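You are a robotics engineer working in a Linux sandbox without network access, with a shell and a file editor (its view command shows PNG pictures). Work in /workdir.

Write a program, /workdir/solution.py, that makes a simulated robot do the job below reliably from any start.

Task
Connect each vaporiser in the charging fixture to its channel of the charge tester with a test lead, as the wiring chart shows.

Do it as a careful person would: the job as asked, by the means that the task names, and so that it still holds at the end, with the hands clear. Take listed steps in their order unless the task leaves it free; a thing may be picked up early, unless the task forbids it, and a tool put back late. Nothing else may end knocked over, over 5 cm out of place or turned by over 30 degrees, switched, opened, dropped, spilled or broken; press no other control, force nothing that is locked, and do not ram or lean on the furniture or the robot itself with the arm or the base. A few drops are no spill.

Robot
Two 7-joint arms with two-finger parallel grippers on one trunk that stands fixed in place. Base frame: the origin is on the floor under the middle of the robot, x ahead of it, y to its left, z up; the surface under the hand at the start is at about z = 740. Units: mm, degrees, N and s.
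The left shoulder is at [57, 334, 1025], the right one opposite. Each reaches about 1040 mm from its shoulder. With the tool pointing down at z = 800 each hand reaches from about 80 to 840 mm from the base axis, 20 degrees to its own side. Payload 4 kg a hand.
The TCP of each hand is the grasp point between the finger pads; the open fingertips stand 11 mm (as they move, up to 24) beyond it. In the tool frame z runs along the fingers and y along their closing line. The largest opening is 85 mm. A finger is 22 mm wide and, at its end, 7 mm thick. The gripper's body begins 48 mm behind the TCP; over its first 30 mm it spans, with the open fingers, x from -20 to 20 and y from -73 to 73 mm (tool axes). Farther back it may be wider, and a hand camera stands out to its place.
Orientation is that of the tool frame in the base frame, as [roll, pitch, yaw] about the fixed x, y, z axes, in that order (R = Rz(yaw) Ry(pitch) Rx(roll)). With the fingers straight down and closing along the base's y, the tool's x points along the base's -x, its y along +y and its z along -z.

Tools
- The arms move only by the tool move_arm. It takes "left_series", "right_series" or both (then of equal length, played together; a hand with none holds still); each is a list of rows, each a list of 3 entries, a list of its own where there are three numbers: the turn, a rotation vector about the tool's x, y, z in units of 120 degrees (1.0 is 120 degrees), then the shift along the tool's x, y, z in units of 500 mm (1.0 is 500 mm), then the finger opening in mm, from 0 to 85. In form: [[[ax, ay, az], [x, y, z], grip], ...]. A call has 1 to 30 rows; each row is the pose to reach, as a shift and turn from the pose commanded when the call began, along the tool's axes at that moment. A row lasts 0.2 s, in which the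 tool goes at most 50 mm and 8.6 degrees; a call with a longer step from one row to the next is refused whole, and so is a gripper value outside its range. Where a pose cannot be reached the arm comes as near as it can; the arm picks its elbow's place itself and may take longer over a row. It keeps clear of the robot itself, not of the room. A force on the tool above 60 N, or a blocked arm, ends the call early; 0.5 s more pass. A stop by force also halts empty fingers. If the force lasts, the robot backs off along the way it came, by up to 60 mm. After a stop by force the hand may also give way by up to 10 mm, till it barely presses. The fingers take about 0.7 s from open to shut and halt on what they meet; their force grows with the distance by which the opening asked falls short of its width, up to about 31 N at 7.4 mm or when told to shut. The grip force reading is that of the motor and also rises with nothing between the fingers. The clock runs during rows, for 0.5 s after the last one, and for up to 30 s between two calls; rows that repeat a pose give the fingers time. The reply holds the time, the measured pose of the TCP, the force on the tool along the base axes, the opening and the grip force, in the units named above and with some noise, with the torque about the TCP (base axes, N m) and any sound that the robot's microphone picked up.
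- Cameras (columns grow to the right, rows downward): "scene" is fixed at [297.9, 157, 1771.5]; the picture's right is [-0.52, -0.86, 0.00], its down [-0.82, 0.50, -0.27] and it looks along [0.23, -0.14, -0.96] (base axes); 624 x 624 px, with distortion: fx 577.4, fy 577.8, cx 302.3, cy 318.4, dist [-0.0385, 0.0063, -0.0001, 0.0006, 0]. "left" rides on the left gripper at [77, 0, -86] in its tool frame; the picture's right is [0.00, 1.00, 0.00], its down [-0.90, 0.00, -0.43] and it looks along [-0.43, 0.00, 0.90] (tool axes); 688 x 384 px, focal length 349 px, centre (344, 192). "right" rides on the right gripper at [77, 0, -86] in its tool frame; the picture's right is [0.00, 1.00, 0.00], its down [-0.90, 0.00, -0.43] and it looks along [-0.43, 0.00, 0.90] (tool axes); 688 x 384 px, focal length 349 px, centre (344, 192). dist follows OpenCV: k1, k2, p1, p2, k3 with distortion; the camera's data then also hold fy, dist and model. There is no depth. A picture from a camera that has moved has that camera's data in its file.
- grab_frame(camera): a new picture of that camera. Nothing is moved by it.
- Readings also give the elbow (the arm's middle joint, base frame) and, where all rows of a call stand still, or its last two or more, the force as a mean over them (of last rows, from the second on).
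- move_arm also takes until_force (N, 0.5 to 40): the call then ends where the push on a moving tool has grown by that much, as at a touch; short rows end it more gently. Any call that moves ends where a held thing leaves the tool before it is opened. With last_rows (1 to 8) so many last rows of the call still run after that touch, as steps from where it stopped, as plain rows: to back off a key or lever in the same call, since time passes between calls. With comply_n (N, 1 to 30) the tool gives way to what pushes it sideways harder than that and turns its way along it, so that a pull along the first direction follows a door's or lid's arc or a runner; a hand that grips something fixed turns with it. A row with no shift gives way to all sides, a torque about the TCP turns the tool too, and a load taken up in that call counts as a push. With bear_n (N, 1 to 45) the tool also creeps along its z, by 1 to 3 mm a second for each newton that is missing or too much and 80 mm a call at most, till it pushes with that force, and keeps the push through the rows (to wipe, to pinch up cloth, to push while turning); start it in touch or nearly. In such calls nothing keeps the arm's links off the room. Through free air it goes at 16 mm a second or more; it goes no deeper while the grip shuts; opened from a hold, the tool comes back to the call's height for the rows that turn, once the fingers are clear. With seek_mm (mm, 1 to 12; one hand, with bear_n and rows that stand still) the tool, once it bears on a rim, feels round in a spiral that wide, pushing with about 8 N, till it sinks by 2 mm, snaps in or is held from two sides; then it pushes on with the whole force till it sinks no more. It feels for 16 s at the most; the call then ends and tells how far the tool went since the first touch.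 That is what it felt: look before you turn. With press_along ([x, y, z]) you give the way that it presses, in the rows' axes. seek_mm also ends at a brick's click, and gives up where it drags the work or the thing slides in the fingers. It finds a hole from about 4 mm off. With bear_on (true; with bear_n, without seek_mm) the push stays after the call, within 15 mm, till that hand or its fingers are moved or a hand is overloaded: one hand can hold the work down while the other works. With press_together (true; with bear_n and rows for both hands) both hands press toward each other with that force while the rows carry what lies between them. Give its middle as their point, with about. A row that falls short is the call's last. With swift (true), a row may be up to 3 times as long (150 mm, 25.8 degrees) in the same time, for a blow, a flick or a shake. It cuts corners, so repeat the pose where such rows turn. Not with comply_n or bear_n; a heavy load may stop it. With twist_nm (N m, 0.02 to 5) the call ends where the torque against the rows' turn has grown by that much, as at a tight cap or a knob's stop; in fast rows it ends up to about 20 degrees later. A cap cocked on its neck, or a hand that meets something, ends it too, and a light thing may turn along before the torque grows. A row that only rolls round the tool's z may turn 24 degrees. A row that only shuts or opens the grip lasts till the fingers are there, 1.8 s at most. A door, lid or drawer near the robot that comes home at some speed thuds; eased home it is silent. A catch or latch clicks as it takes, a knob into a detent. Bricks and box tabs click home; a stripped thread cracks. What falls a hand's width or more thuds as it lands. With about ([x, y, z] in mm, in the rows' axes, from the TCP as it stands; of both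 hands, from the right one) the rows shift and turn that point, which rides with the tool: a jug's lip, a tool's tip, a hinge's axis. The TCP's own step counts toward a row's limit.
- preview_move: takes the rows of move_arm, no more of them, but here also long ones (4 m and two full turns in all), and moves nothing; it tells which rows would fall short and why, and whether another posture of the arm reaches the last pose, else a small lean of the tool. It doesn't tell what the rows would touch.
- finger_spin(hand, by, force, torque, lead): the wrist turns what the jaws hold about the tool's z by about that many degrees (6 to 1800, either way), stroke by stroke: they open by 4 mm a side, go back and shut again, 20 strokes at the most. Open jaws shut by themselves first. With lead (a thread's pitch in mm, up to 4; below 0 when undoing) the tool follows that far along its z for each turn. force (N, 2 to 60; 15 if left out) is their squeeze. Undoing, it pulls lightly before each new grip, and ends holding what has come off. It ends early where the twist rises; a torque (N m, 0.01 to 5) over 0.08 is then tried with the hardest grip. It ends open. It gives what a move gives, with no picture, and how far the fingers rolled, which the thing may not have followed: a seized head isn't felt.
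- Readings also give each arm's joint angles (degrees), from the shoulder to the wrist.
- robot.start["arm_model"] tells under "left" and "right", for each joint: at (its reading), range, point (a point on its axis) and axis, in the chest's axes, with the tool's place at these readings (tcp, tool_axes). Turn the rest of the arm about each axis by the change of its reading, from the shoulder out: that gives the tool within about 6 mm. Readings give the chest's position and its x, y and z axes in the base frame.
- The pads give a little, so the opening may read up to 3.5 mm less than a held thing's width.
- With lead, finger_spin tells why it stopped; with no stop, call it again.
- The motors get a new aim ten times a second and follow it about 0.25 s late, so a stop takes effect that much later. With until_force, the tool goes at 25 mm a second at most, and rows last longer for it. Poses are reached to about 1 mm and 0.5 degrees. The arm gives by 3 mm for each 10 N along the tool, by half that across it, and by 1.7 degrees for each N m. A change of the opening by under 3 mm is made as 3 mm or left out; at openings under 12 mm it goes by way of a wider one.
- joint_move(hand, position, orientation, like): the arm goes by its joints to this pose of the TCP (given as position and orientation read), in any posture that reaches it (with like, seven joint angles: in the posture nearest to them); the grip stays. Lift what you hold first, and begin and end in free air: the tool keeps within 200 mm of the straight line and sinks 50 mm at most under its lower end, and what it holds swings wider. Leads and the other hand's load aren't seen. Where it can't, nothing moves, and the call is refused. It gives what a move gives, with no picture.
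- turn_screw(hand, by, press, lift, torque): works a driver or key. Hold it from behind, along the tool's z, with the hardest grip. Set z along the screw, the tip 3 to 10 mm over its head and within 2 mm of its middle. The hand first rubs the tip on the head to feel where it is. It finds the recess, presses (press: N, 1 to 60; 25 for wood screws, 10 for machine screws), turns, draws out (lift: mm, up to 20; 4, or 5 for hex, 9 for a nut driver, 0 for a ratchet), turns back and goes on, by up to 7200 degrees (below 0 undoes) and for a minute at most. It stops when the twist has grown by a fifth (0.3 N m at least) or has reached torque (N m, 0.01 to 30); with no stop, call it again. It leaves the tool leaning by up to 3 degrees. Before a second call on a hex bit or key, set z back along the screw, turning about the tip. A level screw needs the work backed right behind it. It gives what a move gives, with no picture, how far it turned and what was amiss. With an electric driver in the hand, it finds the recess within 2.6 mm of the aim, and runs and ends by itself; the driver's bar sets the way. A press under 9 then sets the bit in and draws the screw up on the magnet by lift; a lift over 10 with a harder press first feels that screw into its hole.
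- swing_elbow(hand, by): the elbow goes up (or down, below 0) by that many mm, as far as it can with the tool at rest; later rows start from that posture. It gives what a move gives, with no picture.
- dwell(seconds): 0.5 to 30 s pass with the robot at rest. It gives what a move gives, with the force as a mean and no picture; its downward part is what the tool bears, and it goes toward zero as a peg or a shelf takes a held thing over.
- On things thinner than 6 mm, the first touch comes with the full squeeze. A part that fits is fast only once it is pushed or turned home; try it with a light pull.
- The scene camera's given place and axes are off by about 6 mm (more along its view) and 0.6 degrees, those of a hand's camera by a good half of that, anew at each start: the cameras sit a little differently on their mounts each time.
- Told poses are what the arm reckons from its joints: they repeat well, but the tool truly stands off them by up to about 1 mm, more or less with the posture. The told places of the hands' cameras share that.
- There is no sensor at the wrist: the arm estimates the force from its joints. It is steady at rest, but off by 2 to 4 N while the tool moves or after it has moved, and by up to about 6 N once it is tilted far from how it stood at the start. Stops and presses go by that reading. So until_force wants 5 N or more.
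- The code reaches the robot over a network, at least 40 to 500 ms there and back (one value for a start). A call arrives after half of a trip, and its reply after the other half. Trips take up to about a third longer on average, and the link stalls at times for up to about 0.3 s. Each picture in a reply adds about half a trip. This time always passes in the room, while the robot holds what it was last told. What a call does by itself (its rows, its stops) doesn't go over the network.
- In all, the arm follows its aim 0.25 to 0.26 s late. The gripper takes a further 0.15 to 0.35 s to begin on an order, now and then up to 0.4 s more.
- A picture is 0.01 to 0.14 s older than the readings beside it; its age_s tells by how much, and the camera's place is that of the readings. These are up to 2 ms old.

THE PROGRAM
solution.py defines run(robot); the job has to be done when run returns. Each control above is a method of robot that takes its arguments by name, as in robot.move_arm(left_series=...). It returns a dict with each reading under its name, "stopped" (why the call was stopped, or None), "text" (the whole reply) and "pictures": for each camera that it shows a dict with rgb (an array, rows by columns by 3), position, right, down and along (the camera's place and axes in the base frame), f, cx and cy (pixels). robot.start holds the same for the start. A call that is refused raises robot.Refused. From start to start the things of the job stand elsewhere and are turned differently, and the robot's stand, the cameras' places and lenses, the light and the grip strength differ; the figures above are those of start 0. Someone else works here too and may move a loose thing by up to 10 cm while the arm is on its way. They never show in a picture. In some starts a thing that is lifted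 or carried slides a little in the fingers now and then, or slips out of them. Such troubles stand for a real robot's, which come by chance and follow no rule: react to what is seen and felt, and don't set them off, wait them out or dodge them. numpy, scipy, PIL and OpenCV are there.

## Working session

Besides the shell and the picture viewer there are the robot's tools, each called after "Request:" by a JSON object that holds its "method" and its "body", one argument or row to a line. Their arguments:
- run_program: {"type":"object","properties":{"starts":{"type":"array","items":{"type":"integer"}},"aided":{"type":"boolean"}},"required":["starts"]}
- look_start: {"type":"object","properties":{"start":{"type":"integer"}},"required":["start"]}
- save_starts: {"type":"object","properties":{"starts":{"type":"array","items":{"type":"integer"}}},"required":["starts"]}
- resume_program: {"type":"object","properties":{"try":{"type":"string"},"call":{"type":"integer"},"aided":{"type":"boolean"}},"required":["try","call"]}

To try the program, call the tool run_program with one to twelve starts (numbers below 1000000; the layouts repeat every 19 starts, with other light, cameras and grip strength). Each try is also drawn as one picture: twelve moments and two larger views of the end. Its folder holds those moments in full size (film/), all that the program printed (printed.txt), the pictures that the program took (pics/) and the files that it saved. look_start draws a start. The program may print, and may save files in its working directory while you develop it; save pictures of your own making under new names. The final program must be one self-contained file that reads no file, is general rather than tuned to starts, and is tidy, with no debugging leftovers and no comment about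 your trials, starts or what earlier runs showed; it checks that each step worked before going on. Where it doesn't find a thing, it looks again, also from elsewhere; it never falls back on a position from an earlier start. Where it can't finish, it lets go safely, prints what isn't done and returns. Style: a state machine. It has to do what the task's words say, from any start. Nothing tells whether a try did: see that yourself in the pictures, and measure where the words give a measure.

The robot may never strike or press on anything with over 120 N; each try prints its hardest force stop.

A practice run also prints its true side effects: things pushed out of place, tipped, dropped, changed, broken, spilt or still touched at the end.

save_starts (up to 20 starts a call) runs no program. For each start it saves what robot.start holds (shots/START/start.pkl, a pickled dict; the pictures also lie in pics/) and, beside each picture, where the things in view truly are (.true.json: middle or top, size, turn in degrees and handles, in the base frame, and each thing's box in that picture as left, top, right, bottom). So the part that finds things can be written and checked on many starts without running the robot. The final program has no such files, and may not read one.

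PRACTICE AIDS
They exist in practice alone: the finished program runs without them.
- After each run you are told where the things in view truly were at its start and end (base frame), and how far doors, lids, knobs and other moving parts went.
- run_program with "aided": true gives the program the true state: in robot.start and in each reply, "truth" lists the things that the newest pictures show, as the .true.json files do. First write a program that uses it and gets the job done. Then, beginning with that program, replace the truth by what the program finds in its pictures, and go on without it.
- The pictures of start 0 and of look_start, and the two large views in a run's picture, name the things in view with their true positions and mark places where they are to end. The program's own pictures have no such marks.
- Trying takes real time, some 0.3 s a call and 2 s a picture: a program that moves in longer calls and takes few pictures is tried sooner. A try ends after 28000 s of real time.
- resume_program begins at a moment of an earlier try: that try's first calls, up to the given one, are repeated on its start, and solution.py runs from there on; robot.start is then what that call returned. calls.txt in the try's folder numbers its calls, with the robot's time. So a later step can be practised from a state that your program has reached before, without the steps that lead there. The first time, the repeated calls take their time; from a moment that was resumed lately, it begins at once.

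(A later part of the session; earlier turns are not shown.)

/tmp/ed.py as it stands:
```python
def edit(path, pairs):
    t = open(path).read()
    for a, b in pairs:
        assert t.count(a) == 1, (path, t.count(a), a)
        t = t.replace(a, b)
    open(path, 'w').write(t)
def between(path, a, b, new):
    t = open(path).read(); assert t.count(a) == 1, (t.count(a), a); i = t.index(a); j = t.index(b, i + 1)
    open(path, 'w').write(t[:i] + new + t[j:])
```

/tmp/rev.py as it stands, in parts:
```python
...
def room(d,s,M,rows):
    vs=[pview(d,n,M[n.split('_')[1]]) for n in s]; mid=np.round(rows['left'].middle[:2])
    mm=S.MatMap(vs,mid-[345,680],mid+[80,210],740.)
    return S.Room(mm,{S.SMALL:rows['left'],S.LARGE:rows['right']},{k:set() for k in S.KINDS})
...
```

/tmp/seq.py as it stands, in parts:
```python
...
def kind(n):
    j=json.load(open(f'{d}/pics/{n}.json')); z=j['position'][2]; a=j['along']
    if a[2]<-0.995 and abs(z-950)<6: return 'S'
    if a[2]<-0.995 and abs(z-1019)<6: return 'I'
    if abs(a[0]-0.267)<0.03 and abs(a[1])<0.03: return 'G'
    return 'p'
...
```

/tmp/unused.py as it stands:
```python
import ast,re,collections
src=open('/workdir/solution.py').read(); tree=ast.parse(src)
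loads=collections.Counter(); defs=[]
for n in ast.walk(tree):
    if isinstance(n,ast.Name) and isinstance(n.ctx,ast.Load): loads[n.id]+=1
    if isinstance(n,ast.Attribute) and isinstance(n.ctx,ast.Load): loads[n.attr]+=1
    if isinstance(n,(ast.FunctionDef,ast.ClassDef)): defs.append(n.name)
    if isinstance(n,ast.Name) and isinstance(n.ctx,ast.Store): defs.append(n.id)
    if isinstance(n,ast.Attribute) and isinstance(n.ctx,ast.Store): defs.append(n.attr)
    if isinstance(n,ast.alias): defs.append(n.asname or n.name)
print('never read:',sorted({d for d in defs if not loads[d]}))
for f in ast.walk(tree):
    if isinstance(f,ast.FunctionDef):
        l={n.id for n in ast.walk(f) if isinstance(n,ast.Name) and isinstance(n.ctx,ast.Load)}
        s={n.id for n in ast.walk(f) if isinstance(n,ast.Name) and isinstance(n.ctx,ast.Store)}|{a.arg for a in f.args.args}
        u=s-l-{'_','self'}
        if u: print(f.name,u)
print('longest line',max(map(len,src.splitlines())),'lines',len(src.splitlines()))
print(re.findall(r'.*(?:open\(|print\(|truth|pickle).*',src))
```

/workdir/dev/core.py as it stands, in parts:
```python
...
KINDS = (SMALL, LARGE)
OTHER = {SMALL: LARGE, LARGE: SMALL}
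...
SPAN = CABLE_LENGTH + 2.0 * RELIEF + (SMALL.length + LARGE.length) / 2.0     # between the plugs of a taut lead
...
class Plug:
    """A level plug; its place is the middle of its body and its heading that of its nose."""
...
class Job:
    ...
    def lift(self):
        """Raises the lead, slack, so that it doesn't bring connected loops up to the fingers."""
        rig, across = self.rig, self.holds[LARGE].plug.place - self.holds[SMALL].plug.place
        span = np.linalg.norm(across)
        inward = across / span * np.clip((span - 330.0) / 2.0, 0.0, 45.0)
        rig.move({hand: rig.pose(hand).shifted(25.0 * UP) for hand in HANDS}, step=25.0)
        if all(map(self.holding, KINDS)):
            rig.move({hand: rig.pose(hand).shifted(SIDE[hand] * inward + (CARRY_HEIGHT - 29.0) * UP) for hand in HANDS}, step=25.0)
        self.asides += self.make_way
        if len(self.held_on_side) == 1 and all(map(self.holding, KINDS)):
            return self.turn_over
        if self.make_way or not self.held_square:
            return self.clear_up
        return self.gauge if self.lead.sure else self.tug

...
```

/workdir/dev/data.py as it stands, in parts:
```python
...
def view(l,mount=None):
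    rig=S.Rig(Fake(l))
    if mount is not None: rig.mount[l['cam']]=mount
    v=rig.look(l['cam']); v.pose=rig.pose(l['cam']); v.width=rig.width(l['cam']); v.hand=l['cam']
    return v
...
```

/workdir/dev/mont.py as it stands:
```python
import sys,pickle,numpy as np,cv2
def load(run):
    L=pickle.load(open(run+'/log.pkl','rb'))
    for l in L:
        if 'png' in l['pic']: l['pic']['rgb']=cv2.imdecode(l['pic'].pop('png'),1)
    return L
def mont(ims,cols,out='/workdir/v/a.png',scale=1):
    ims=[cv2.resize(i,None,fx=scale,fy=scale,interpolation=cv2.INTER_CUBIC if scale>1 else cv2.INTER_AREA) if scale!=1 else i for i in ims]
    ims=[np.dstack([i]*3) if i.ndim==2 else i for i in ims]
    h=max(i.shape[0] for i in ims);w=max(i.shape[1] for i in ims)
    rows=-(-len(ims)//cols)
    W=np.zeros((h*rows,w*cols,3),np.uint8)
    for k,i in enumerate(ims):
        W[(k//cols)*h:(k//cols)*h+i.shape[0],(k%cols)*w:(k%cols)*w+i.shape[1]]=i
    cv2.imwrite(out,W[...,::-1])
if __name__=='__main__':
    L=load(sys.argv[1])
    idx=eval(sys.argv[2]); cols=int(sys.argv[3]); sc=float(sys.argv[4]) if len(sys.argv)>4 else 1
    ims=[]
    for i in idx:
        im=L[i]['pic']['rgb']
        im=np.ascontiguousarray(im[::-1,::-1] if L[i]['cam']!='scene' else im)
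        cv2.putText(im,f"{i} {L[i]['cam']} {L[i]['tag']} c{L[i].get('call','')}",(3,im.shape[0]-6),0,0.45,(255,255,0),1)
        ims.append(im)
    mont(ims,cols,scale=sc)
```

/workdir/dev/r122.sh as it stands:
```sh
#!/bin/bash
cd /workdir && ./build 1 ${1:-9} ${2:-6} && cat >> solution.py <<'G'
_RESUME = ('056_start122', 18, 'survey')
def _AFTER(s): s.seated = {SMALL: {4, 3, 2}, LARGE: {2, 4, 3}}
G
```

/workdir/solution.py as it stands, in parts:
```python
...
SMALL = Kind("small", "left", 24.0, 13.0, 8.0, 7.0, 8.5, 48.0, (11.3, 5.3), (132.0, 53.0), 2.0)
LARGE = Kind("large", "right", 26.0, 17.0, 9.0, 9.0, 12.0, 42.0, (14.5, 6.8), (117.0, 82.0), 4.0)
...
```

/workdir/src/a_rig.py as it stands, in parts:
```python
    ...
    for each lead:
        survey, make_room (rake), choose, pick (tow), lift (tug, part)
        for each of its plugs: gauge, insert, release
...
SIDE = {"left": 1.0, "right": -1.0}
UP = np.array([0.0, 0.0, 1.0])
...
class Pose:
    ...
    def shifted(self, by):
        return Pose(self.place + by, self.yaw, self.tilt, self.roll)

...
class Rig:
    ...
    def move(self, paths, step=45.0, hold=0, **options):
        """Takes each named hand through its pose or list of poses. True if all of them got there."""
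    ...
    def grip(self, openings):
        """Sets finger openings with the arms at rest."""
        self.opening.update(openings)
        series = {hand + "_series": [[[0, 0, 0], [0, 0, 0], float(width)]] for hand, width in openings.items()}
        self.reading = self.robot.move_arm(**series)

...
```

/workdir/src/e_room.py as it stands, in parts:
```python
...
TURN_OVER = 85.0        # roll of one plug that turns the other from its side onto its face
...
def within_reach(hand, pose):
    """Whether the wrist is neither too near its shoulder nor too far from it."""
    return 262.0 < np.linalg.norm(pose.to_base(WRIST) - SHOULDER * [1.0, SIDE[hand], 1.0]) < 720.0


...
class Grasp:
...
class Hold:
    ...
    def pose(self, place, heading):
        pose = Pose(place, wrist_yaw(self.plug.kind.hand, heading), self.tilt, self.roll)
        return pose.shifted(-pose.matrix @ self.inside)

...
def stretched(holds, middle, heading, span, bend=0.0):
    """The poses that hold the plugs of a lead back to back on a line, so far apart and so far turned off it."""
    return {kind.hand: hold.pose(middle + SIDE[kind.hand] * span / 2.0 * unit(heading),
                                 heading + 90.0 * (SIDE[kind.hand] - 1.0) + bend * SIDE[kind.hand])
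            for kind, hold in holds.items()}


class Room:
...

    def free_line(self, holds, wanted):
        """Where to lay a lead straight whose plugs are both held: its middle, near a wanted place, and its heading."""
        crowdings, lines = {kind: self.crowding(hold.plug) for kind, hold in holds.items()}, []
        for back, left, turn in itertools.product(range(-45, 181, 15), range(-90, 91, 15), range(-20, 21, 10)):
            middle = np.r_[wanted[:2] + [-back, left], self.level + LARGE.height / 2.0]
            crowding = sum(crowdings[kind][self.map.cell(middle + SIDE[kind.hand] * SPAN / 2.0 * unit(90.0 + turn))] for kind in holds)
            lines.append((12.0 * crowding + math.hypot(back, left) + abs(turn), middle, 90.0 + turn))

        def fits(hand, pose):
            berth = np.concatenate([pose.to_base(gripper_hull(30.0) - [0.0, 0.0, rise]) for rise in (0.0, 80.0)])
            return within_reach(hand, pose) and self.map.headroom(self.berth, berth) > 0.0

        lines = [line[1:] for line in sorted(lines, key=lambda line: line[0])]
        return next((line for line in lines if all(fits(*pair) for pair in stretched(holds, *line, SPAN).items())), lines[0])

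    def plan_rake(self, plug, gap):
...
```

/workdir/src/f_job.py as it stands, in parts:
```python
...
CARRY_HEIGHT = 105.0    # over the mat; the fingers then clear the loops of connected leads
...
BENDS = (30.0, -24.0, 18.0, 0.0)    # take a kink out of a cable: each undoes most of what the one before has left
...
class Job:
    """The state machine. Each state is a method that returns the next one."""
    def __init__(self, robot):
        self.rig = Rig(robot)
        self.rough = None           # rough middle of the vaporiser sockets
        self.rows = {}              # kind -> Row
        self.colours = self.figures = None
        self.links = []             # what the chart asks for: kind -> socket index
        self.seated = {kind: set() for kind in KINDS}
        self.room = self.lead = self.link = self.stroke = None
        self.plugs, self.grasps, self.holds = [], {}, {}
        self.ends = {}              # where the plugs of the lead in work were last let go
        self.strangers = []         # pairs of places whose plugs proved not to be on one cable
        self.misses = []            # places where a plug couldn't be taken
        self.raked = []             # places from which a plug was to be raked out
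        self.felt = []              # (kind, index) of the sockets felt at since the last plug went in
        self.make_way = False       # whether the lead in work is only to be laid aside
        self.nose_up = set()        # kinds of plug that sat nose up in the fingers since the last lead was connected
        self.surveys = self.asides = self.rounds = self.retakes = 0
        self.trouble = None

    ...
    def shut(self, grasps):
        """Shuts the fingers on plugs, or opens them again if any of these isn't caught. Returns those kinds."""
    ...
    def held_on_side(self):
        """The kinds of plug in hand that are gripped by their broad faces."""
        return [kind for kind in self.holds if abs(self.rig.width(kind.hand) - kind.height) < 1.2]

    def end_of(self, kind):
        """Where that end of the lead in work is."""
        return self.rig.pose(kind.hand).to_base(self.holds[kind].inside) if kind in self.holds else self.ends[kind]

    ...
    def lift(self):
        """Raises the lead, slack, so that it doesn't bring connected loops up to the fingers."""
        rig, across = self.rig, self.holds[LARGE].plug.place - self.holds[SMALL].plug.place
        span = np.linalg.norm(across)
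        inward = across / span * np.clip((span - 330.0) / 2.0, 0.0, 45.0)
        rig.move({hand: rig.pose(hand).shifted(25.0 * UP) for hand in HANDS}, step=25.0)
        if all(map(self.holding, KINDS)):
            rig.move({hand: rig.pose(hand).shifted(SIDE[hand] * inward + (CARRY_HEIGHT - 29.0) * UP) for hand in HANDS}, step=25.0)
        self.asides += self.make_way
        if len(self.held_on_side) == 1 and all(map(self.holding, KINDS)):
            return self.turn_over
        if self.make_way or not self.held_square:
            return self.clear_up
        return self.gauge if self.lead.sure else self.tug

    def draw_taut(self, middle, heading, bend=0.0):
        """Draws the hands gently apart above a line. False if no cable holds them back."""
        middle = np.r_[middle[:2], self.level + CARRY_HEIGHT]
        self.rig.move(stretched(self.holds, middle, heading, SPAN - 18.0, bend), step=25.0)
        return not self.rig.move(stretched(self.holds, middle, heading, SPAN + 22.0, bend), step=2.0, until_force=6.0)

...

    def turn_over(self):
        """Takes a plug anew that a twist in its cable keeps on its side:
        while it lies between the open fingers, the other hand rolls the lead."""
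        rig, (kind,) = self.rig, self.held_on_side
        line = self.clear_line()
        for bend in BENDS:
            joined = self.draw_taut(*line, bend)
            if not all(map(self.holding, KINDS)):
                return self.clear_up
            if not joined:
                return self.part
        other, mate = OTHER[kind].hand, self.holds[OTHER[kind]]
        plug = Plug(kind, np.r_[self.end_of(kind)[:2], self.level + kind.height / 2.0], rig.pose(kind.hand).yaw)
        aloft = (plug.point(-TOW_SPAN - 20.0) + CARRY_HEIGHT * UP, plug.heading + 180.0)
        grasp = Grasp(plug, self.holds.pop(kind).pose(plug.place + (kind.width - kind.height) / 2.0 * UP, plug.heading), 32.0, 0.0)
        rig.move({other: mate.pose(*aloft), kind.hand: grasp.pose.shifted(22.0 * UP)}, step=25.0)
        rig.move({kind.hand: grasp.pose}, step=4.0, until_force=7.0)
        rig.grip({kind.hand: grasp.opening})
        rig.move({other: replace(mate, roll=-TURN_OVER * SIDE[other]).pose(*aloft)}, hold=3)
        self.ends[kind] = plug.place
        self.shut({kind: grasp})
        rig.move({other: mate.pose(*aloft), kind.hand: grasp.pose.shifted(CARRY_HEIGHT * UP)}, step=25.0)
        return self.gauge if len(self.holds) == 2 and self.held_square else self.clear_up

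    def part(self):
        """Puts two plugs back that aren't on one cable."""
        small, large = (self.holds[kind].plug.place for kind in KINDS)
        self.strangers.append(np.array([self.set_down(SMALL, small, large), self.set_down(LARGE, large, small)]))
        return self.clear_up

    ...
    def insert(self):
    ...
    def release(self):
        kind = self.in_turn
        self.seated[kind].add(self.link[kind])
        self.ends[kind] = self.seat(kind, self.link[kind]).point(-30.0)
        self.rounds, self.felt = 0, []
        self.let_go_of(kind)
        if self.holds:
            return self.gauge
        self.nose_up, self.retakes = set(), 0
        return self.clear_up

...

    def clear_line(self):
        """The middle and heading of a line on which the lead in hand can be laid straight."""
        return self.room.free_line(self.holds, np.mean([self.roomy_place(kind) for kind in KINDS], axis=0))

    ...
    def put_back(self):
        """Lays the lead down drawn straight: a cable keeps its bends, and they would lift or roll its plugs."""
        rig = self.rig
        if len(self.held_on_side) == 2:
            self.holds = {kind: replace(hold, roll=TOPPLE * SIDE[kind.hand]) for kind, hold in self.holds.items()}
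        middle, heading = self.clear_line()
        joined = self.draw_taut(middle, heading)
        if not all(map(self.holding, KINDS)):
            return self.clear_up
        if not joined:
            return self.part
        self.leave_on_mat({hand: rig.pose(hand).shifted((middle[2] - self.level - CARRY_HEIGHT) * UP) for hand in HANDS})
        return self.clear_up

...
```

Request:
{"method": "resume_program", "body": {
  "try": "055_start122",
  "call": 299,
  "aided": true
}}

```text
start 122: the program ran to its end; ended at 567 s after 114 calls; force stops 0; side effects: none; picture: runs/062_start122/film.png
truly, at the start (base frame, mm): test lead middle [451.0, 70.0, 742.0]; small plug middle [459.0, 297.0, 746.0], turned -7.0 degrees; large plug middle [448.0, -159.0, 744.0], turned 179.0 degrees; test lead middle [403.0, 103.0, 742.0]; small plug middle [399.0, 332.0, 744.0], turned 1.0 degrees; large plug middle [408.0, -128.0, 744.0], turned -179.0 degrees; test lead middle [533.0, 66.0, 742.0]; small plug middle [562.0, 293.0, 744.0], turned -7.0 degrees; large plug middle [506.0, -163.0, 744.0], turned 173.0 degrees; test lead middle [463.0, 141.0, 743.0]; small plug middle [468.0, 368.0, 744.0], turned -1.0 degrees; large plug middle [464.0, -89.0, 745.0], turned -177.0 degrees; test lead middle [567.0, 166.0, 742.0]; small plug middle [577.0, 395.0, 744.0], turned -3.0 degrees; large plug middle [554.0, -64.0, 744.0], turned 177.0 degrees; pink vaporiser middle [592.0, -265.0, 795.0], turned -96.0 degrees
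truly, at the end (base frame, mm): test lead middle [489.0, 220.0, 759.0]; small plug middle [594.0, 338.0, 780.0], turned 90.0 degrees; large plug middle [594.0, 89.0, 780.0], turned -90.0 degrees; test lead middle [511.0, 221.0, 766.0]; small plug middle [594.0, 386.0, 780.0], turned -90.0 degrees; large plug middle [594.0, 47.0, 780.0], turned -90.0 degrees; test lead middle [484.0, 110.0, 753.0]; small plug middle [594.0, 194.0, 780.0], turned -90.0 degrees; large plug middle [594.0, 5.0, 780.0], turned -90.0 degrees; test lead middle [510.0, 128.0, 761.0]; small plug middle [594.0, 290.0, 780.0], turned -89.0 degrees; large plug middle [594.0, -37.0, 780.0], turned -90.0 degrees; test lead middle [508.0, 81.0, 757.0]; small plug middle [594.0, 242.0, 780.0], turned -89.0 degrees; large plug middle [594.0, -79.0, 780.0], turned -90.0 degrees; pink vaporiser middle [592.0, -265.0, 795.0], turned -96.0 degrees
```

```bash
cd /workdir && cut -c1-230 runs/062_start122/log.txt; cat > /tmp/v62.py <<'F'
from data import *
d=sys.argv[1]; L=load(d); T=[]
for l in L:
    if l['tag']=='turn_over':
        v=view(l); im=cv2.resize(v.rgb[170:384,260:428],None,fx=1.7,fy=1.7,interpolation=cv2.INTER_CUBIC); cv2.putText(im,str(l['call']),(3,20),0,0.7,(255,255,0),2); T.append(im)
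mont(T[:5],5)
F
./py /tmp/v62.py runs/062_start122
```

```text
    leads [([(398,331,1.0),(407,-126,0.95)],True_),([(476,352,0.86,^),(475,-101,0.92)],True_)]
[27] 419s choose -> pick (True_,False_,[([475.8,351.0,765.2] y76 t0 r0,18.0,0),([474.6,-97.4,765.2] y-71 t0 r0,27.0,0)])
[39] 436s pick -> lift ([([476.1,352.3,765.2] y79 t0 r0,18.0,0.81),([473.8,-97.7,765.2] y-70 t0 r0,27.0,0.86)],[7.9,17.3])
[41] 438s lift -> turn_over 
    rolled ([-8.9,-0.4,0.8],268,90) [455.8,-70.0,851.1] y-89 t1 r85
    turn_over widths [13.3,16.9] [(32.0,17.3),(32.0,16.9),(13.3,16.9),(13.3,16.9)]
[56] 470s turn_over -> gauge 
    G l t0 r0 [1.3]  
    G s t0 r0 [0.7]  
    G l t0 r0 [1.3]  
    leads [([(398,331,1.0),(407,-125,0.95)],True_)]
[86] 507s choose -> pick (True_,False,[([398.6,329.5,765.3] y92 t0 r0,23.0,0),([407.4,-122.0,765.2] y-89 t0 r0,27.0,0)])
[98] 522s pick -> lift ([([398.7,330.0,765.3] y91 t0 r0,23.0,0.97),([407.7,-122.2,765.2] y-90 t0 r0,27.0,0.91)],[13.0,16.9])
    G s t0 r0 [0.4]  
    G l t0 r0 [None,None,0.5] [-0.1,-0.1,-0.9] ([1.1,0.1,-0.5],0,80)
    G l t0 r0 [None,None,0.5] [-0.1,-0.1,-0.9] ([1.4,0.3,-0.9],0,80)
[131] 564s inspect -> finish 
[132] 567s finish -> None 
real 281
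```

```bash
cd /workdir && cat > /tmp/e63.py <<'F'
import sys; sys.path.insert(0,'/tmp')
from ed import *
edit('src/e_room.py', [
('''    def free_line(self, holds, wanted):
        """Where to lay a lead straight whose plugs are both held: its middle, near a wanted place, and its heading."""
''', '''    def free_lines(self, holds, wanted):
        """Lines on which to lay a lead whose plugs are both held, best first: their middles, near a wanted place, and headings."""
'''),
('''        return next((line for line in lines if all(fits(*pair) for pair in stretched(holds, *line, SPAN).items())), lines[0])
''', '''        yield from (line for line in lines if all(fits(*pair) for pair in stretched(holds, *line, SPAN).items()))
        yield lines[0]
''')])
between('src/f_job.py', '    def turn_over(self):', '    def part(self):', '''    def turn_over(self):
        """Takes a plug anew that a twist in its cable keeps on its side:
        while it lies between the open fingers, the other hand rolls the lead."""
        rig, (kind,) = self.rig, self.held_on_side
        mate = OTHER[kind]

        def aloft(middle, heading, roll=0.0):
            hold = replace(self.holds[mate], roll=-roll * SIDE[mate.hand])
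            return stretched({mate: hold}, middle + CARRY_HEIGHT * UP, heading, SPAN - 65.0)

        line = next((line for line in self.clear_lines() if within_reach(mate.hand, aloft(*line, TURN_OVER)[mate.hand])), None)
        for bend in BENDS:
            if line is None or not self.draw_taut(*line, bend) or not all(map(self.holding, KINDS)):
                return self.clear_up
        plug = Plug(kind, np.r_[self.end_of(kind)[:2], self.level + kind.height / 2.0], rig.pose(kind.hand).yaw)
        grasp = Grasp(plug, self.holds[kind].pose(plug.place + (kind.width - kind.height) / 2.0 * UP, plug.heading), 32.0, 0.0)
        rig.move({**aloft(*line), kind.hand: grasp.pose.shifted(22.0 * UP)}, step=25.0)
        rig.move({kind.hand: grasp.pose}, step=4.0, until_force=7.0)
        rig.grip({kind.hand: grasp.opening})
        rig.move(aloft(*line, TURN_OVER), hold=3)
        self.shut({kind: grasp})
        rig.move({**aloft(*line), kind.hand: grasp.pose.shifted(CARRY_HEIGHT * UP)}, step=25.0)
        return self.gauge if self.held_square else self.clear_up

''')
edit('src/f_job.py', [
('''        if len(self.held_on_side) == 1 and all(map(self.holding, KINDS)):
            return self.turn_over
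''', '''        if len(self.held_on_side) == 1 and all(map(self.holding, KINDS)):
            self.sideways += 1
            return self.turn_over if self.sideways > 1 else self.clear_up
'''),
('''        self.surveys = self.asides = self.rounds = self.retakes = 0
''', '''        self.sideways = 0           # how often since then a lead came up with one plug on its side
        self.surveys = self.asides = self.rounds = self.retakes = 0
'''),
('self.nose_up, self.retakes = set(), 0', 'self.nose_up, self.retakes, self.sideways = set(), 0, 0'),
('''    def clear_line(self):
        """The middle and heading of a line on which the lead in hand can be laid straight."""
        return self.room.free_line(''', '''    def clear_lines(self):
        return self.room.free_lines('''),
('middle, heading = self.clear_line()', 'middle, heading = next(self.clear_lines())'),
])
edit('src/a_rig.py', [('lift (tug, part)', 'lift (tug, part, turn_over)')])
F
python3 /tmp/e63.py && dev/r122.sh 5 6 && cat build
```

```text
#!/bin/bash
cd /workdir
if [ "$1" = final ]; then cat src/*.py > solution.py; else (cat src/*.py dev/rec.py; echo "_DBG=${1:-1}; _LEADS=${2:-9}; _SURVEYS=${3:-12}"; cat dev/tail.py) > solution.py; fi
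python3 -m py_compile solution.py && (python3 -m pyflakes solution.py 2>/dev/null | grep -v redefin; true)
```

Request:
{"method": "resume_program", "body": {
  "try": "055_start122",
  "call": 299,
  "aided": true
}}

```text
start 122: the program ran to its end; ended at 687 s after 199 calls; force stops 0; side effects: none; picture: runs/063_start122/film.png
truly, at the start (base frame, mm): test lead middle [451.0, 70.0, 742.0]; small plug middle [459.0, 297.0, 746.0], turned -7.0 degrees; large plug middle [448.0, -159.0, 744.0], turned 179.0 degrees; test lead middle [403.0, 103.0, 742.0]; small plug middle [399.0, 332.0, 744.0], turned 1.0 degrees; large plug middle [408.0, -128.0, 744.0], turned -179.0 degrees; test lead middle [533.0, 66.0, 742.0]; small plug middle [562.0, 293.0, 744.0], turned -7.0 degrees; large plug middle [506.0, -163.0, 744.0], turned 173.0 degrees; test lead middle [463.0, 141.0, 743.0]; small plug middle [468.0, 368.0, 744.0], turned -1.0 degrees; large plug middle [464.0, -89.0, 745.0], turned -177.0 degrees; test lead middle [567.0, 166.0, 742.0]; small plug middle [577.0, 395.0, 744.0], turned -3.0 degrees; large plug middle [554.0, -64.0, 744.0], turned 177.0 degrees; pink vaporiser middle [592.0, -265.0, 795.0], turned -96.0 degrees
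truly, at the end (base frame, mm): test lead middle [490.0, 220.0, 758.0]; small plug middle [594.0, 338.0, 780.0], turned 90.0 degrees; large plug middle [594.0, 89.0, 780.0], turned -90.0 degrees; test lead middle [511.0, 221.0, 764.0]; small plug middle [594.0, 386.0, 780.0], turned -90.0 degrees; large plug middle [594.0, 47.0, 780.0], turned -90.0 degrees; test lead middle [484.0, 110.0, 753.0]; small plug middle [594.0, 194.0, 780.0], turned -90.0 degrees; large plug middle [594.0, 5.0, 779.0], turned -90.0 degrees; test lead middle [510.0, 128.0, 760.0]; small plug middle [594.0, 290.0, 780.0], turned -89.0 degrees; large plug middle [594.0, -37.0, 780.0], turned -90.0 degrees; test lead middle [508.0, 81.0, 757.0]; small plug middle [594.0, 242.0, 780.0], turned -89.0 degrees; large plug middle [594.0, -79.0, 780.0], turned -90.0 degrees; pink vaporiser middle [592.0, -265.0, 795.0], turned -96.0 degrees
```

```bash
cd /workdir && cut -c1-230 runs/063_start122/log.txt
```

```text
    leads [([(398,331,1.0),(407,-125,0.96)],True_),([(476,352,0.83,^),(476,-100,0.92)],True_)]
[27] 419s choose -> pick (True_,False_,[([475.8,350.6,765.2] y76 t0 r0,18.0,0),([474.9,-96.7,765.2] y-72 t0 r0,27.0,0)])
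[38] 436s pick -> lift ([([475.5,352.4,765.2] y76 t0 r0,18.0,0.82),([473.4,-97.5,765.2] y-70 t0 r0,27.0,0.87)],[7.9,17.3])
[40] 438s lift -> clear_up 
[40] 438s clear_up -> put_back 
    put_back widths [7.9,17.3]
    ends [[476.5,354.1,746.5],[476.5,-109.2,745.6]] [[475.5,354.7,873.5] y90 t-0 r-0,[476.6,-106.7,875.9] y-90 t-0 r-0]
[47] 451s put_back -> clear_up 
    leads [([(398,331,1.0),(407,-126,0.95)],True_),([(476,347,0.85,^),(475,-109,0.92)],True_)]
[60] 461s choose -> pick (True_,False_,[([476.2,345.5,765.2] y78 t0 r0,18.0,0),([474.7,-105.3,765.2] y-72 t0 r0,27.0,0)])
[70] 476s pick -> lift ([([475.7,345.8,765.2] y76 t0 r0,18.0,0.84),([474.2,-105.2,765.2] y-72 t0 r0,27.0,0.88)],[7.9,16.9])
[72] 479s lift -> turn_over 
    rolled ([-8.7,-1.9,1.8],-81,90) [490.1,-71.5,851.2] y-80 t0 r85
    turn_over widths [14.8,16.9] [(32.0,16.9),(32.0,16.9),(14.8,16.9),(14.8,16.9)]
[87] 510s turn_over -> clear_up 
[87] 510s clear_up -> put_back 
    put_back widths [14.8,16.9]
    ends [[436.1,351.6,744.4],[515.7,-104.1,745.1]] [[437.1,350.2,876.6] y100 t-0 r-0,[515.9,-101.2,875.0] y-80 t0 r0]
[94] 522s put_back -> clear_up 
    leads [([(398,331,0.99),(408,-126,0.96)],True_),([(444,346,0.81,^),(516,-103,0.92)],True_)]
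[107] 533s choose -> pick (True_,False_,[([445.2,344.6,765.2] y98 t0 r0,18.0,0),([515.6,-99.8,765.2] y-74 t0 r0,27.0,0)])
[119] 549s pick -> lift ([([444.7,347.4,765.2] y96 t0 r0,18.0,0.86),([514.1,-99.9,765.2] y-72 t0 r0,27.0,0.83)],[7.9,17.3])
[121] 552s lift -> turn_over 
    rolled ([-8.8,-0.8,-0.2],268,90) [454.7,-72.7,851.6] y-90 t-0 r85
    turn_over widths [13.3,16.9] [(32.0,16.9),(32.0,16.9),(13.3,16.9),(13.3,16.9)]
[136] 583s turn_over -> gauge 
    G s t0 r0 [0.7]  
    G l t0 r0 [2.3,2.3,2.3] [-1.0,-1.1,6.8] ([3.0,1.1,1.7],0,72)
    G l t8 r0 [0.4]  
    leads [([(398,331,1.0),(407,-126,0.94)],True_)]
[170] 625s choose -> pick (True_,False,[([398.4,329.8,765.3] y92 t0 r0,23.0,0),([407.3,-122.5,765.2] y-90 t0 r0,27.0,0)])
[182] 641s pick -> lift ([([398.6,329.6,765.3] y91 t0 r0,23.0,0.95),([407.5,-122.7,765.2] y-90 t0 r0,27.0,0.91)],[13.0,16.9])
    G s t0 r0 [0.4]  
    G l t0 r0 [None,None,0.4] [0.2,0.2,-1.2] ([1.3,-0.5,-0.2],0,80)
    G l t0 r0 [None,None,0.4] [0.2,0.2,-1.2] ([1.4,0.1,-0.3],0,80)
[216] 683s inspect -> finish 
[217] 687s finish -> None 
real 451
```

```bash
cd /workdir && sed -i 's/plug.heading), 32.0, 0.0)/plug.heading), 40.0, 0.0)/' src/f_job.py && ./build 1 1 4 && cat >> solution.py <<'F'
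_force = [SMALL, LARGE]; _cur = []
_hos = Job.held_on_side.fget
Job.held_on_side = property(lambda s: list(_cur) or _hos(s))
_lift = Job.lift
def lift(s):
    r = _lift(s)
    if _force and len(s.holds) == 2 and s.held_square: _cur.append(_force.pop(0)); return s.turn_over
    return r
Job.lift = lift
_to = Job.turn_over
def turn_over(s):
    try: return _to(s)
    finally: _cur.clear()
Job.turn_over = turn_over
F
python3 -m py_compile solution.py
```

```text
(no output)
```

Request:
{"method": "run_program", "body": {
  "starts": [1,5,7,2],
  "aided": true
}}

```text
start 1: the program ran to its end; ended at 263 s after 162 calls; force stops 0; side effects: none; picture: runs/064_start1/film.png
truly, at the start (base frame, mm): test lead middle [254.0, 26.0, 742.0]; small plug middle [273.0, 254.0, 744.0], turned -5.0 degrees; large plug middle [236.0, -204.0, 744.0], turned 175.0 degrees; test lead middle [340.0, -35.0, 742.0]; small plug middle [372.0, 191.0, 744.0], turned -5.0 degrees; large plug middle [310.0, -263.0, 744.0], turned 172.0 degrees; test lead middle [348.0, -53.0, 743.0]; small plug middle [324.0, 170.0, 744.0], turned -7.0 degrees; large plug middle [421.0, -272.0, 745.0], turned -166.0 degrees; test lead middle [413.0, 49.0, 743.0]; small plug middle [471.0, 269.0, 744.0], turned -12.0 degrees; large plug middle [346.0, -171.0, 745.0], turned 163.0 degrees; test lead middle [423.0, -47.0, 742.0]; small plug middle [478.0, 175.0, 744.0], turned -14.0 degrees; large plug middle [369.0, -271.0, 744.0], turned 172.0 degrees; pink vaporiser middle [492.0, -365.0, 795.0], turned -96.0 degrees
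truly, at the end (base frame, mm): test lead middle [254.0, 26.0, 742.0]; small plug middle [273.0, 254.0, 744.0], turned -5.0 degrees; large plug middle [236.0, -204.0, 744.0], turned 175.0 degrees; test lead middle [340.0, -35.0, 742.0]; small plug middle [372.0, 191.0, 744.0], turned -6.0 degrees; large plug middle [310.0, -263.0, 744.0], turned 172.0 degrees; test lead middle [386.0, -82.0, 747.0]; small plug middle [392.0, 73.0, 746.0], turned 9.0 degrees; large plug middle [401.0, -232.0, 744.0], turned -123.0 degrees; test lead middle [375.0, 52.0, 749.0]; small plug middle [376.0, 281.0, 747.0], turned -4.0 degrees; large plug middle [378.0, -178.0, 752.0], turned 178.0 degrees; test lead middle [423.0, -33.0, 747.0]; small plug middle [334.0, 149.0, 746.0], turned 43.0 degrees; large plug middle [348.0, -215.0, 746.0], turned 131.0 degrees; pink vaporiser middle [492.0, -365.0, 795.0], turned -96.0 degrees

start 5: the program ran to its end; ended at 139 s after 101 calls; force stops 0; side effects: none; picture: runs/064_start5/film.png
truly, at the start (base frame, mm): test lead middle [324.0, -125.0, 744.0]; small plug middle [336.0, 97.0, 745.0], turned -18.0 degrees; large plug middle [333.0, -352.0, 744.0], turned -177.0 degrees; test lead middle [302.0, -34.0, 742.0]; small plug middle [298.0, 194.0, 744.0], turned 1.0 degrees; large plug middle [307.0, -265.0, 744.0], turned -179.0 degrees; test lead middle [334.0, -46.0, 743.0]; small plug middle [328.0, 181.0, 744.0], turned 1.0 degrees; large plug middle [344.0, -275.0, 745.0], turned -177.0 degrees; test lead middle [368.0, -25.0, 742.0]; small plug middle [362.0, 204.0, 744.0], turned 2.0 degrees; large plug middle [374.0, -256.0, 744.0], turned -178.0 degrees; test lead middle [456.0, -23.0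, 742.0]; small plug middle [474.0, 205.0, 744.0], turned -5.0 degrees; large plug middle [437.0, -253.0, 744.0], turned 175.0 degrees; pink vaporiser middle [492.0, -465.0, 795.0], turned -96.0 degrees
truly, at the end (base frame, mm): test lead middle [324.0, -125.0, 744.0]; small plug middle [336.0, 97.0, 745.0], turned -18.0 degrees; large plug middle [333.0, -352.0, 744.0], turned -177.0 degrees; test lead middle [302.0, -34.0, 742.0]; small plug middle [298.0, 194.0, 744.0], turned 1.0 degrees; large plug middle [307.0, -265.0, 744.0], turned -179.0 degrees; test lead middle [334.0, -46.0, 743.0]; small plug middle [328.0, 181.0, 744.0], turned 1.0 degrees; large plug middle [344.0, -275.0, 745.0], turned -177.0 degrees; test lead middle [368.0, -25.0, 742.0]; small plug middle [362.0, 204.0, 744.0], turned 2.0 degrees; large plug middle [374.0, -256.0, 744.0], turned -178.0 degrees; test lead middle [379.0, -100.0, 761.0]; small plug middle [494.0, -6.0, 780.0], turned -90.0 degrees; large plug middle [494.0, -195.0, 779.0], turned -90.0 degrees; pink vaporiser middle [492.0, -465.0, 795.0], turned -96.0 degrees

start 7: the program ran to its end; ended at 253 s after 184 calls; force stops 0; side effects: none; picture: runs/064_start7/film.png
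truly, at the start (base frame, mm): test lead middle [481.0, 17.0, 742.0]; small plug middle [520.0, 240.0, 744.0], turned -2.0 degrees; large plug middle [447.0, -211.0, 744.0], turned 170.0 degrees; test lead middle [503.0, -4.0, 743.0]; small plug middle [445.0, 217.0, 744.0], turned 16.0 degrees; large plug middle [562.0, -227.0, 744.0], turned -167.0 degrees; test lead middle [627.0, -18.0, 743.0]; small plug middle [646.0, 209.0, 746.0], turned -6.0 degrees; large plug middle [617.0, -249.0, 744.0], turned 177.0 degrees; test lead middle [537.0, 89.0, 743.0]; small plug middle [557.0, 316.0, 744.0], turned -5.0 degrees; large plug middle [517.0, -141.0, 745.0], turned 174.0 degrees; test lead middle [643.0, 47.0, 743.0]; small plug middle [632.0, 275.0, 744.0], turned 3.0 degrees; large plug middle [654.0, -183.0, 744.0], turned -177.0 degrees; pink vaporiser middle [642.0, -315.0, 795.0], turned -96.0 degrees
truly, at the end (base frame, mm): test lead middle [481.0, 17.0, 742.0]; small plug middle [520.0, 240.0, 744.0], turned -2.0 degrees; large plug middle [447.0, -211.0, 744.0], turned 170.0 degrees; test lead middle [503.0, -4.0, 743.0]; small plug middle [445.0, 217.0, 744.0], turned 16.0 degrees; large plug middle [562.0, -227.0, 744.0], turned -167.0 degrees; test lead middle [532.0, 50.0, 761.0]; small plug middle [643.0, 144.0, 779.0], turned -90.0 degrees; large plug middle [644.0, -45.0, 780.0], turned -90.0 degrees; test lead middle [538.0, 89.0, 743.0]; small plug middle [556.0, 318.0, 744.0], turned -1.0 degrees; large plug middle [517.0, -141.0, 745.0], turned 174.0 degrees; test lead middle [466.0, 89.0, 743.0]; small plug middle [367.0, 276.0, 744.0], turned 41.0 degrees; large plug middle [591.0, -85.0, 744.0], turned -136.0 degrees; pink vaporiser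 middle [642.0, -315.0, 795.0], turned -96.0 degrees

start 2: the program ran to its end; ended at 159 s after 102 calls; force stops 0; side effects: none; picture: runs/064_start2/film.png
truly, at the start (base frame, mm): test lead middle [308.0, -151.0, 742.0]; small plug middle [276.0, 76.0, 744.0], turned 8.0 degrees; large plug middle [341.0, -379.0, 744.0], turned -172.0 degrees; test lead middle [386.0, -156.0, 742.0]; small plug middle [341.0, 68.0, 744.0], turned 12.0 degrees; large plug middle [430.0, -382.0, 744.0], turned -169.0 degrees; test lead middle [366.0, -45.0, 743.0]; small plug middle [344.0, 176.0, 744.0], turned 16.0 degrees; large plug middle [383.0, -264.0, 744.0], turned -156.0 degrees; test lead middle [476.0, -119.0, 743.0]; small plug middle [485.0, 106.0, 744.0], turned 1.0 degrees; large plug middle [504.0, -342.0, 744.0], turned -163.0 degrees; test lead middle [475.0, -37.0, 742.0]; small plug middle [441.0, 187.0, 744.0], turned 2.0 degrees; large plug middle [508.0, -261.0, 744.0], turned -177.0 degrees; pink vaporiser middle [542.0, -465.0, 795.0], turned -96.0 degrees
truly, at the end (base frame, mm): test lead middle [308.0, -151.0, 742.0]; small plug middle [276.0, 76.0, 744.0], turned 8.0 degrees; large plug middle [341.0, -379.0, 744.0], turned -172.0 degrees; test lead middle [386.0, -156.0, 742.0]; small plug middle [341.0, 68.0, 744.0], turned 12.0 degrees; large plug middle [430.0, -382.0, 744.0], turned -169.0 degrees; test lead middle [366.0, -45.0, 743.0]; small plug middle [344.0, 176.0, 744.0], turned 16.0 degrees; large plug middle [383.0, -264.0, 744.0], turned -156.0 degrees; test lead middle [431.0, -103.0, 761.0]; small plug middle [544.0, -6.0, 780.0], turned -90.0 degrees; large plug middle [544.0, -195.0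, 780.0], turned -90.0 degrees; test lead middle [468.0, -38.0, 742.0]; small plug middle [439.0, 188.0, 744.0], turned 5.0 degrees; large plug middle [488.0, -268.0, 744.0], turned -169.0 degrees; pink vaporiser middle [542.0, -465.0, 795.0], turned -96.0 degrees
```

```bash
cd /workdir && for d in runs/064_*; do echo == $d; grep -v "leads\|choose\|pick ->" $d/log.txt | cut -c1-260; done
```

```text
== runs/064_start1
[15] 19s find_sockets -> read_wiring [([506.5,190.5,779.0],0.0),([507.0,-94.8,779.2],-0.0)]
[27] 35s make_room -> rake ([470.2,270.3,744.4],[468.3,243.0,766.8] y-13 t25 r0,41.69311303903953)
[46] 64s make_room -> rake ([477.2,176.1,744.4],[474.8,148.9,766.8] y-14 t25 r0,40.647839729446616)
[78] 112s lift -> turn_over 
    rolled ([-10.3,-0.7,1.6],57,90) [277.7,-136.0,851.7] y-99 t1 r85
    turn_over widths [8.0,16.6] [(39.7,16.6),(39.7,16.6),(8.0,16.6),(8.0,16.6)]
[93] 148s turn_over -> clear_up 
[93] 148s clear_up -> put_back 
    put_back widths [8.0,16.6]
    ends [[347.7,242.3,745.7],[347.4,-227.5,746.1]] [[345.9,240.6,878.7] y90 t-0 r-0,[346.6,-225.2,875.9] y-90 t0 r0]
[100] 160s put_back -> clear_up 
[129] 206s lift -> turn_over 
    SHORT {left: ([303.3,155.1,862.8] y100 t0 r-36,[291.5,153.4,851.8] y100 t0 r-85,[22.3,57.0,-85.4,145.0,77.7,97.0,-82.6])}
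    rolled ([0.0,4.9,1.1],-85,82) [303.3,155.1,862.8] y100 t0 r-36
    turn_over widths [12.8,17.3] [(12.8,40.0),(12.8,40.0),(12.8,17.3),(12.8,17.3)]
[144] 238s turn_over -> gauge 
    G s t0 r0 [1.2]  
    G l t0 r0 [7.0,7.3,7.3] [3.4,3.3,3.5] ([-5.6,0.2,1.8],0,72)
[152] 245s gauge -> clear_up 
[152] 245s clear_up -> put_back 
    put_back widths [13.1,16.6]
    ends [[377.3,286.6,744.9],[377.6,-181.0,745.4]] [[376.6,285.9,876.0] y90 t-0 r0,[377.2,-179.9,885.5] y-90 t4 r-0]
[159] 260s put_back -> clear_up 
real 523
== runs/064_start2
[15] 25s find_sockets -> read_wiring [([556.4,89.2,779.0],-0.0),([557.5,-195.1,778.5],-0.0)]
[27] 40s make_room -> rake ([508.7,-261.5,744.5],[511.3,-233.3,766.5] y4 t25 r0,26.29939604615072)
[60] 91s lift -> turn_over 
    SHORT {right: ([324.0,-213.4,863.7] y-110 t-0 r27,[311.1,-208.3,851.4] y-110 t0 r85,[44.8,14.0,-7.1,145.1,68.0,29.4,-44.6])}
    rolled ([-0.0,1.5,1.0],70,88) [324.0,-213.4,863.7] y-110 t-0 r27
    turn_over widths [12.8,17.3] [(40.0,17.3),(40.0,17.3),(12.8,17.3),(12.8,17.3)]
[75] 120s turn_over -> gauge 
    G s t0 r0 [1.4,1.4,1.4] [-0.8,-0.8,1.4] ([0.9,0.8,-0.6],0,77)
    G l t0 r2 [0.2]  
    G l t0 r2 [0.2]  
real 212
== runs/064_start5
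[15] 19s find_sockets -> read_wiring [([506.9,90.3,778.0],0.1),([506.7,-194.9,778.5],-0.0)]
[27] 32s make_room -> rake ([473.8,204.4,743.5],[476.0,177.1,766.0] y-4 t25 r0,42.93998552912126)
[59] 75s lift -> turn_over 
    rolled ([-1.1,1.2,2.5],70,90) [276.1,-163.4,852.4] y-109 t1 r79
    turn_over widths [12.8,16.8] [(40.0,17.2),(40.0,16.8),(12.8,16.8),(12.8,16.8)]
[74] 105s turn_over -> gauge 
    G s t0 r0 [0.9]  
    G l t0 r0 [1.6,1.3,1.3] [0.0,-0.1,-4.0] ([0.7,-0.2,0.9],0,84)
    G l t0 r0 [1.1]  
real 202
== runs/064_start7
[15] 17s find_sockets -> read_wiring [([656.6,240.3,779.1],0.2),([656.5,-44.7,778.1],-0.0)]
[27] 30s make_room -> rake ([632.2,275.5,743.9],[631.4,248.4,765.9] y3 t35 r0,51.677167613150914)
    DOUBT large [0] seated [] [-10.0,nan,nan,nan,nan] [-10.0]
    DOUBT large [1] seated [] [nan,-10.0,nan,nan,nan] [-10.0]
    tow small stuck [651.7,-174.0,744.4] [[342.0,268.3,894.4],[577.1,-67.5,744.4]]
    set_down small [368.0,272.0,743.9] anchor [577.1,-67.5,744.4]
[68] 95s tow -> clear_up 
    DOUBT small [3] seated [] [nan,nan,nan,-10.0,nan] [-2.0]
    DOUBT small [3] seated [] [nan,nan,nan,-10.0,nan] [10.0]
[74] 100s inspect -> clear_up 
[74] 100s clear_up -> unplug 
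    take failed [small] [[-0.3,0.3,-0.2]] widths [(22.2,85.0),(0.0,85.0),(21.8,85.0)]
[85] 116s unplug -> clear_up 
    DOUBT small [3] seated [] [nan,nan,nan,-10.0,nan] [-3.0]
    DOUBT small [3] seated [] [nan,nan,nan,-10.0,nan] [-10.0]
    tow large stuck [643.3,207.9,743.9] [[342.2,-222.1,893.9],[577.4,113.7,743.9]]
    set_down large [366.0,-225.0,744.4] anchor [577.4,113.7,743.9]
[115] 158s tow -> clear_up 
[142] 187s lift -> turn_over 
    rolled ([-1.6,0.7,2.1],100,90) [540.8,-107.2,851.3] y-79 t1 r85
    turn_over widths [13.3,16.8] [(40.2,16.8),(40.2,16.8),(13.3,16.8),(13.3,16.8)]
[157] 219s turn_over -> gauge 
    G s t0 r0 [2.4,2.4,2.4] [-1.1,-1.2,-0.5] ([1.5,-0.2,-0.2],1,80)
    G l t0 r0 [0.4]  
    G l t0 r0 [0.4]  
real 367
```

```bash
cd /workdir && cat > /tmp/e64.py <<'F'
import sys; sys.path.insert(0,'/tmp')
from ed import *
edit('src/f_job.py', [
('''        line = next((line for line in self.clear_lines() if within_reach(mate.hand, aloft(*line, TURN_OVER)[mate.hand])), None)
''', '''        def can_roll(line):
            return all(within_reach(mate.hand, aloft(*line, roll)[mate.hand]) for roll in np.linspace(0.0, TURN_OVER, 6))

        line = next(filter(can_roll, self.clear_lines()), None)
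''')])
F
python3 /tmp/e64.py && ./build final && python3 /tmp/unused.py; diff dev/final_v4.py solution.py; awk 'length>140' solution.py | wc -l; awk '{ if (length>m) m=length } END {print m}' solution.py dev/final_v4.py
```

```text
never read: ['_', '__init__', '__post_init__', 'run']
longest line 145 lines 1721
['            print(f"Not done: {self.trouble}. Vaporisers not connected: {\', \'.join(names) or \'none\'}.")']
8c8
<         survey, make_room (rake), choose, pick (tow), lift (tug, part)
---
>         survey, make_room (rake), choose, pick (tow), lift (tug, part, turn_over)
766a767,774
>     def covered_by(self, plugs):
>         """The cells on which plugs that stand above the mat appear."""
>         cameras, covered = np.array([view.place for view in self.views])[self.source], np.zeros(self.seen.shape, bool)
>         for plug in plugs:
>             sight = self.points + (cameras - self.points) * (plug.place[2] - self.level) / (cameras[..., 2:] - self.level)
>             covered |= np.linalg.norm((sight - plug.place)[..., :2], axis=2) < plug.kind.length / 2.0 + 2.0
>         return covered
> 
799c807,822
<         return plugs
---
>         return [self.by_its_cable(plug, [other for other in plugs if other is not plug]) for plug in plugs]
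> 
>     def by_its_cable(self, plug, others):
>         """Beside another cable a plug may fit as well back to front, and on its side as well as one of the other kind.
>         Then the fit counts whose cable leads to a mate."""
>         def cost(fit):
>             return np.min(self.trace(fit, [other for other in others if other.kind is not fit.kind]), initial=np.inf)
> 
>         source = self.source[self.cell(plug.place)]
>         guesses = [replace(plug, heading=plug.heading + 180.0)]
>         if plug.on_side:
>             kind = OTHER[plug.kind]
>             guesses.append(replace(plug, kind=kind, place=np.r_[plug.place[:2], self.level + kind.width / 2.0]))
>         fits = [fit_plug(self.views[source], self.whites[source], guess, (-12, 0, 12), 6.0) for guess in guesses]
>         least, rival = min(((cost(fit), fit) for fit in fits if fit.score > plug.score - 0.15), key=lambda pair: pair[0], default=(np.inf, None))
>         return rival if least < 300.0 and least < 0.5 * cost(plug) else plug
844a868
> TURN_OVER = 85.0        # roll of one plug that turns the other from its side onto its face
904,906c928,931
< def stretched(holds, middle, heading, span):
<     """The poses that hold the plugs of a lead back to back on a line, so far apart."""
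<     return {kind.hand: hold.pose(middle + SIDE[kind.hand] * span / 2.0 * unit(heading), heading + 90.0 * (SIDE[kind.hand] - 1.0))
---
> def stretched(holds, middle, heading, span, bend=0.0):
>     """The poses that hold the plugs of a lead back to back on a line, so far apart and so far turned off it."""
>     return {kind.hand: hold.pose(middle + SIDE[kind.hand] * span / 2.0 * unit(heading),
>                                  heading + 90.0 * (SIDE[kind.hand] - 1.0) + bend * SIDE[kind.hand])
979,980c1004,1005
<     def free_line(self, holds, wanted):
<         """Where to lay a lead straight whose plugs are both held: its middle, near a wanted place, and its heading."""
---
>     def free_lines(self, holds, wanted):
>         """Lines on which to lay a lead whose plugs are both held, best first: their middles, near a wanted place, and headings."""
992c1017,1018
<         return next((line for line in lines if all(fits(*pair) for pair in stretched(holds, *line, SPAN).items())), lines[0])
---
>         yield from (line for line in lines if all(fits(*pair) for pair in stretched(holds, *line, SPAN).items()))
>         yield lines[0]
1062a1089
> BENDS = (30.0, -24.0, 18.0, 0.0)    # take a kink out of a cable: each undoes most of what the one before has left
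1087a1115
>         self.sideways = 0           # how often since then a lead came up with one plug on its side
1227c1255,1256
<         self.plugs = self.room.map.plugs(self.room.floor)
---
>         seats = [self.seat(kind, index) for kind in KINDS for index in self.seated[kind]]
>         self.plugs = self.room.map.plugs(self.room.floor & ~self.room.map.covered_by(seats))
1356a1386,1390
>     @property
>     def held_on_side(self):
>         """The kinds of plug in hand that are gripped by their broad faces."""
>         return [kind for kind in self.holds if abs(self.rig.width(kind.hand) - kind.height) < 1.2]
> 
1374a1409,1411
>         if len(self.held_on_side) == 1 and all(map(self.holding, KINDS)):
>             self.sideways += 1
>             return self.turn_over if self.sideways > 1 else self.clear_up
1379c1416
<     def draw_taut(self, middle, heading):
---
>     def draw_taut(self, middle, heading, bend=0.0):
1382,1383c1419,1420
<         self.rig.move(stretched(self.holds, middle, heading, SPAN - 18.0), step=25.0)
<         return not self.rig.move(stretched(self.holds, middle, heading, SPAN + 22.0), step=2.0, until_force=6.0)
---
>         self.rig.move(stretched(self.holds, middle, heading, SPAN - 18.0, bend), step=25.0)
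>         return not self.rig.move(stretched(self.holds, middle, heading, SPAN + 22.0, bend), step=2.0, until_force=6.0)
1394a1432,1458
>     def turn_over(self):
>         """Takes a plug anew that a twist in its cable keeps on its side:
>         while it lies between the open fingers, the other hand rolls the lead."""
>         rig, (kind,) = self.rig, self.held_on_side
>         mate = OTHER[kind]
> 
>         def aloft(middle, heading, roll=0.0):
>             hold = replace(self.holds[mate], roll=-roll * SIDE[mate.hand])
>             return stretched({mate: hold}, middle + CARRY_HEIGHT * UP, heading, SPAN - 65.0)
> 
>         def can_roll(line):
>             return all(within_reach(mate.hand, aloft(*line, roll)[mate.hand]) for roll in np.linspace(0.0, TURN_OVER, 6))
> 
>         line = next(filter(can_roll, self.clear_lines()), None)
>         for bend in BENDS:
>             if line is None or not self.draw_taut(*line, bend) or not all(map(self.holding, KINDS)):
>                 return self.clear_up
>         plug = Plug(kind, np.r_[self.end_of(kind)[:2], self.level + kind.height / 2.0], rig.pose(kind.hand).yaw)
>         grasp = Grasp(plug, self.holds[kind].pose(plug.place + (kind.width - kind.height) / 2.0 * UP, plug.heading), 40.0, 0.0)
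>         rig.move({**aloft(*line), kind.hand: grasp.pose.shifted(22.0 * UP)}, step=25.0)
>         rig.move({kind.hand: grasp.pose}, step=4.0, until_force=7.0)
>         rig.grip({kind.hand: grasp.opening})
>         rig.move(aloft(*line, TURN_OVER), hold=3)
>         self.shut({kind: grasp})
>         rig.move({**aloft(*line), kind.hand: grasp.pose.shifted(CARRY_HEIGHT * UP)}, step=25.0)
>         return self.gauge if self.held_square else self.clear_up
> 
1515c1579
<         self.nose_up, self.retakes = set(), 0
---
>         self.nose_up, self.retakes, self.sideways = set(), 0, 0
1543a1608,1610
>     def clear_lines(self):
>         return self.room.free_lines(self.holds, np.mean([self.roomy_place(kind) for kind in KINDS], axis=0))
> 
1567c1634
<         if all(rig.width(kind.hand) < kind.height + 1.2 for kind in KINDS):
---
>         if len(self.held_on_side) == 2:
1569c1636
<         middle, heading = self.room.free_line(self.holds, np.mean([self.roomy_place(kind) for kind in KINDS], axis=0))
---
>         middle, heading = next(self.clear_lines())
1
145
```

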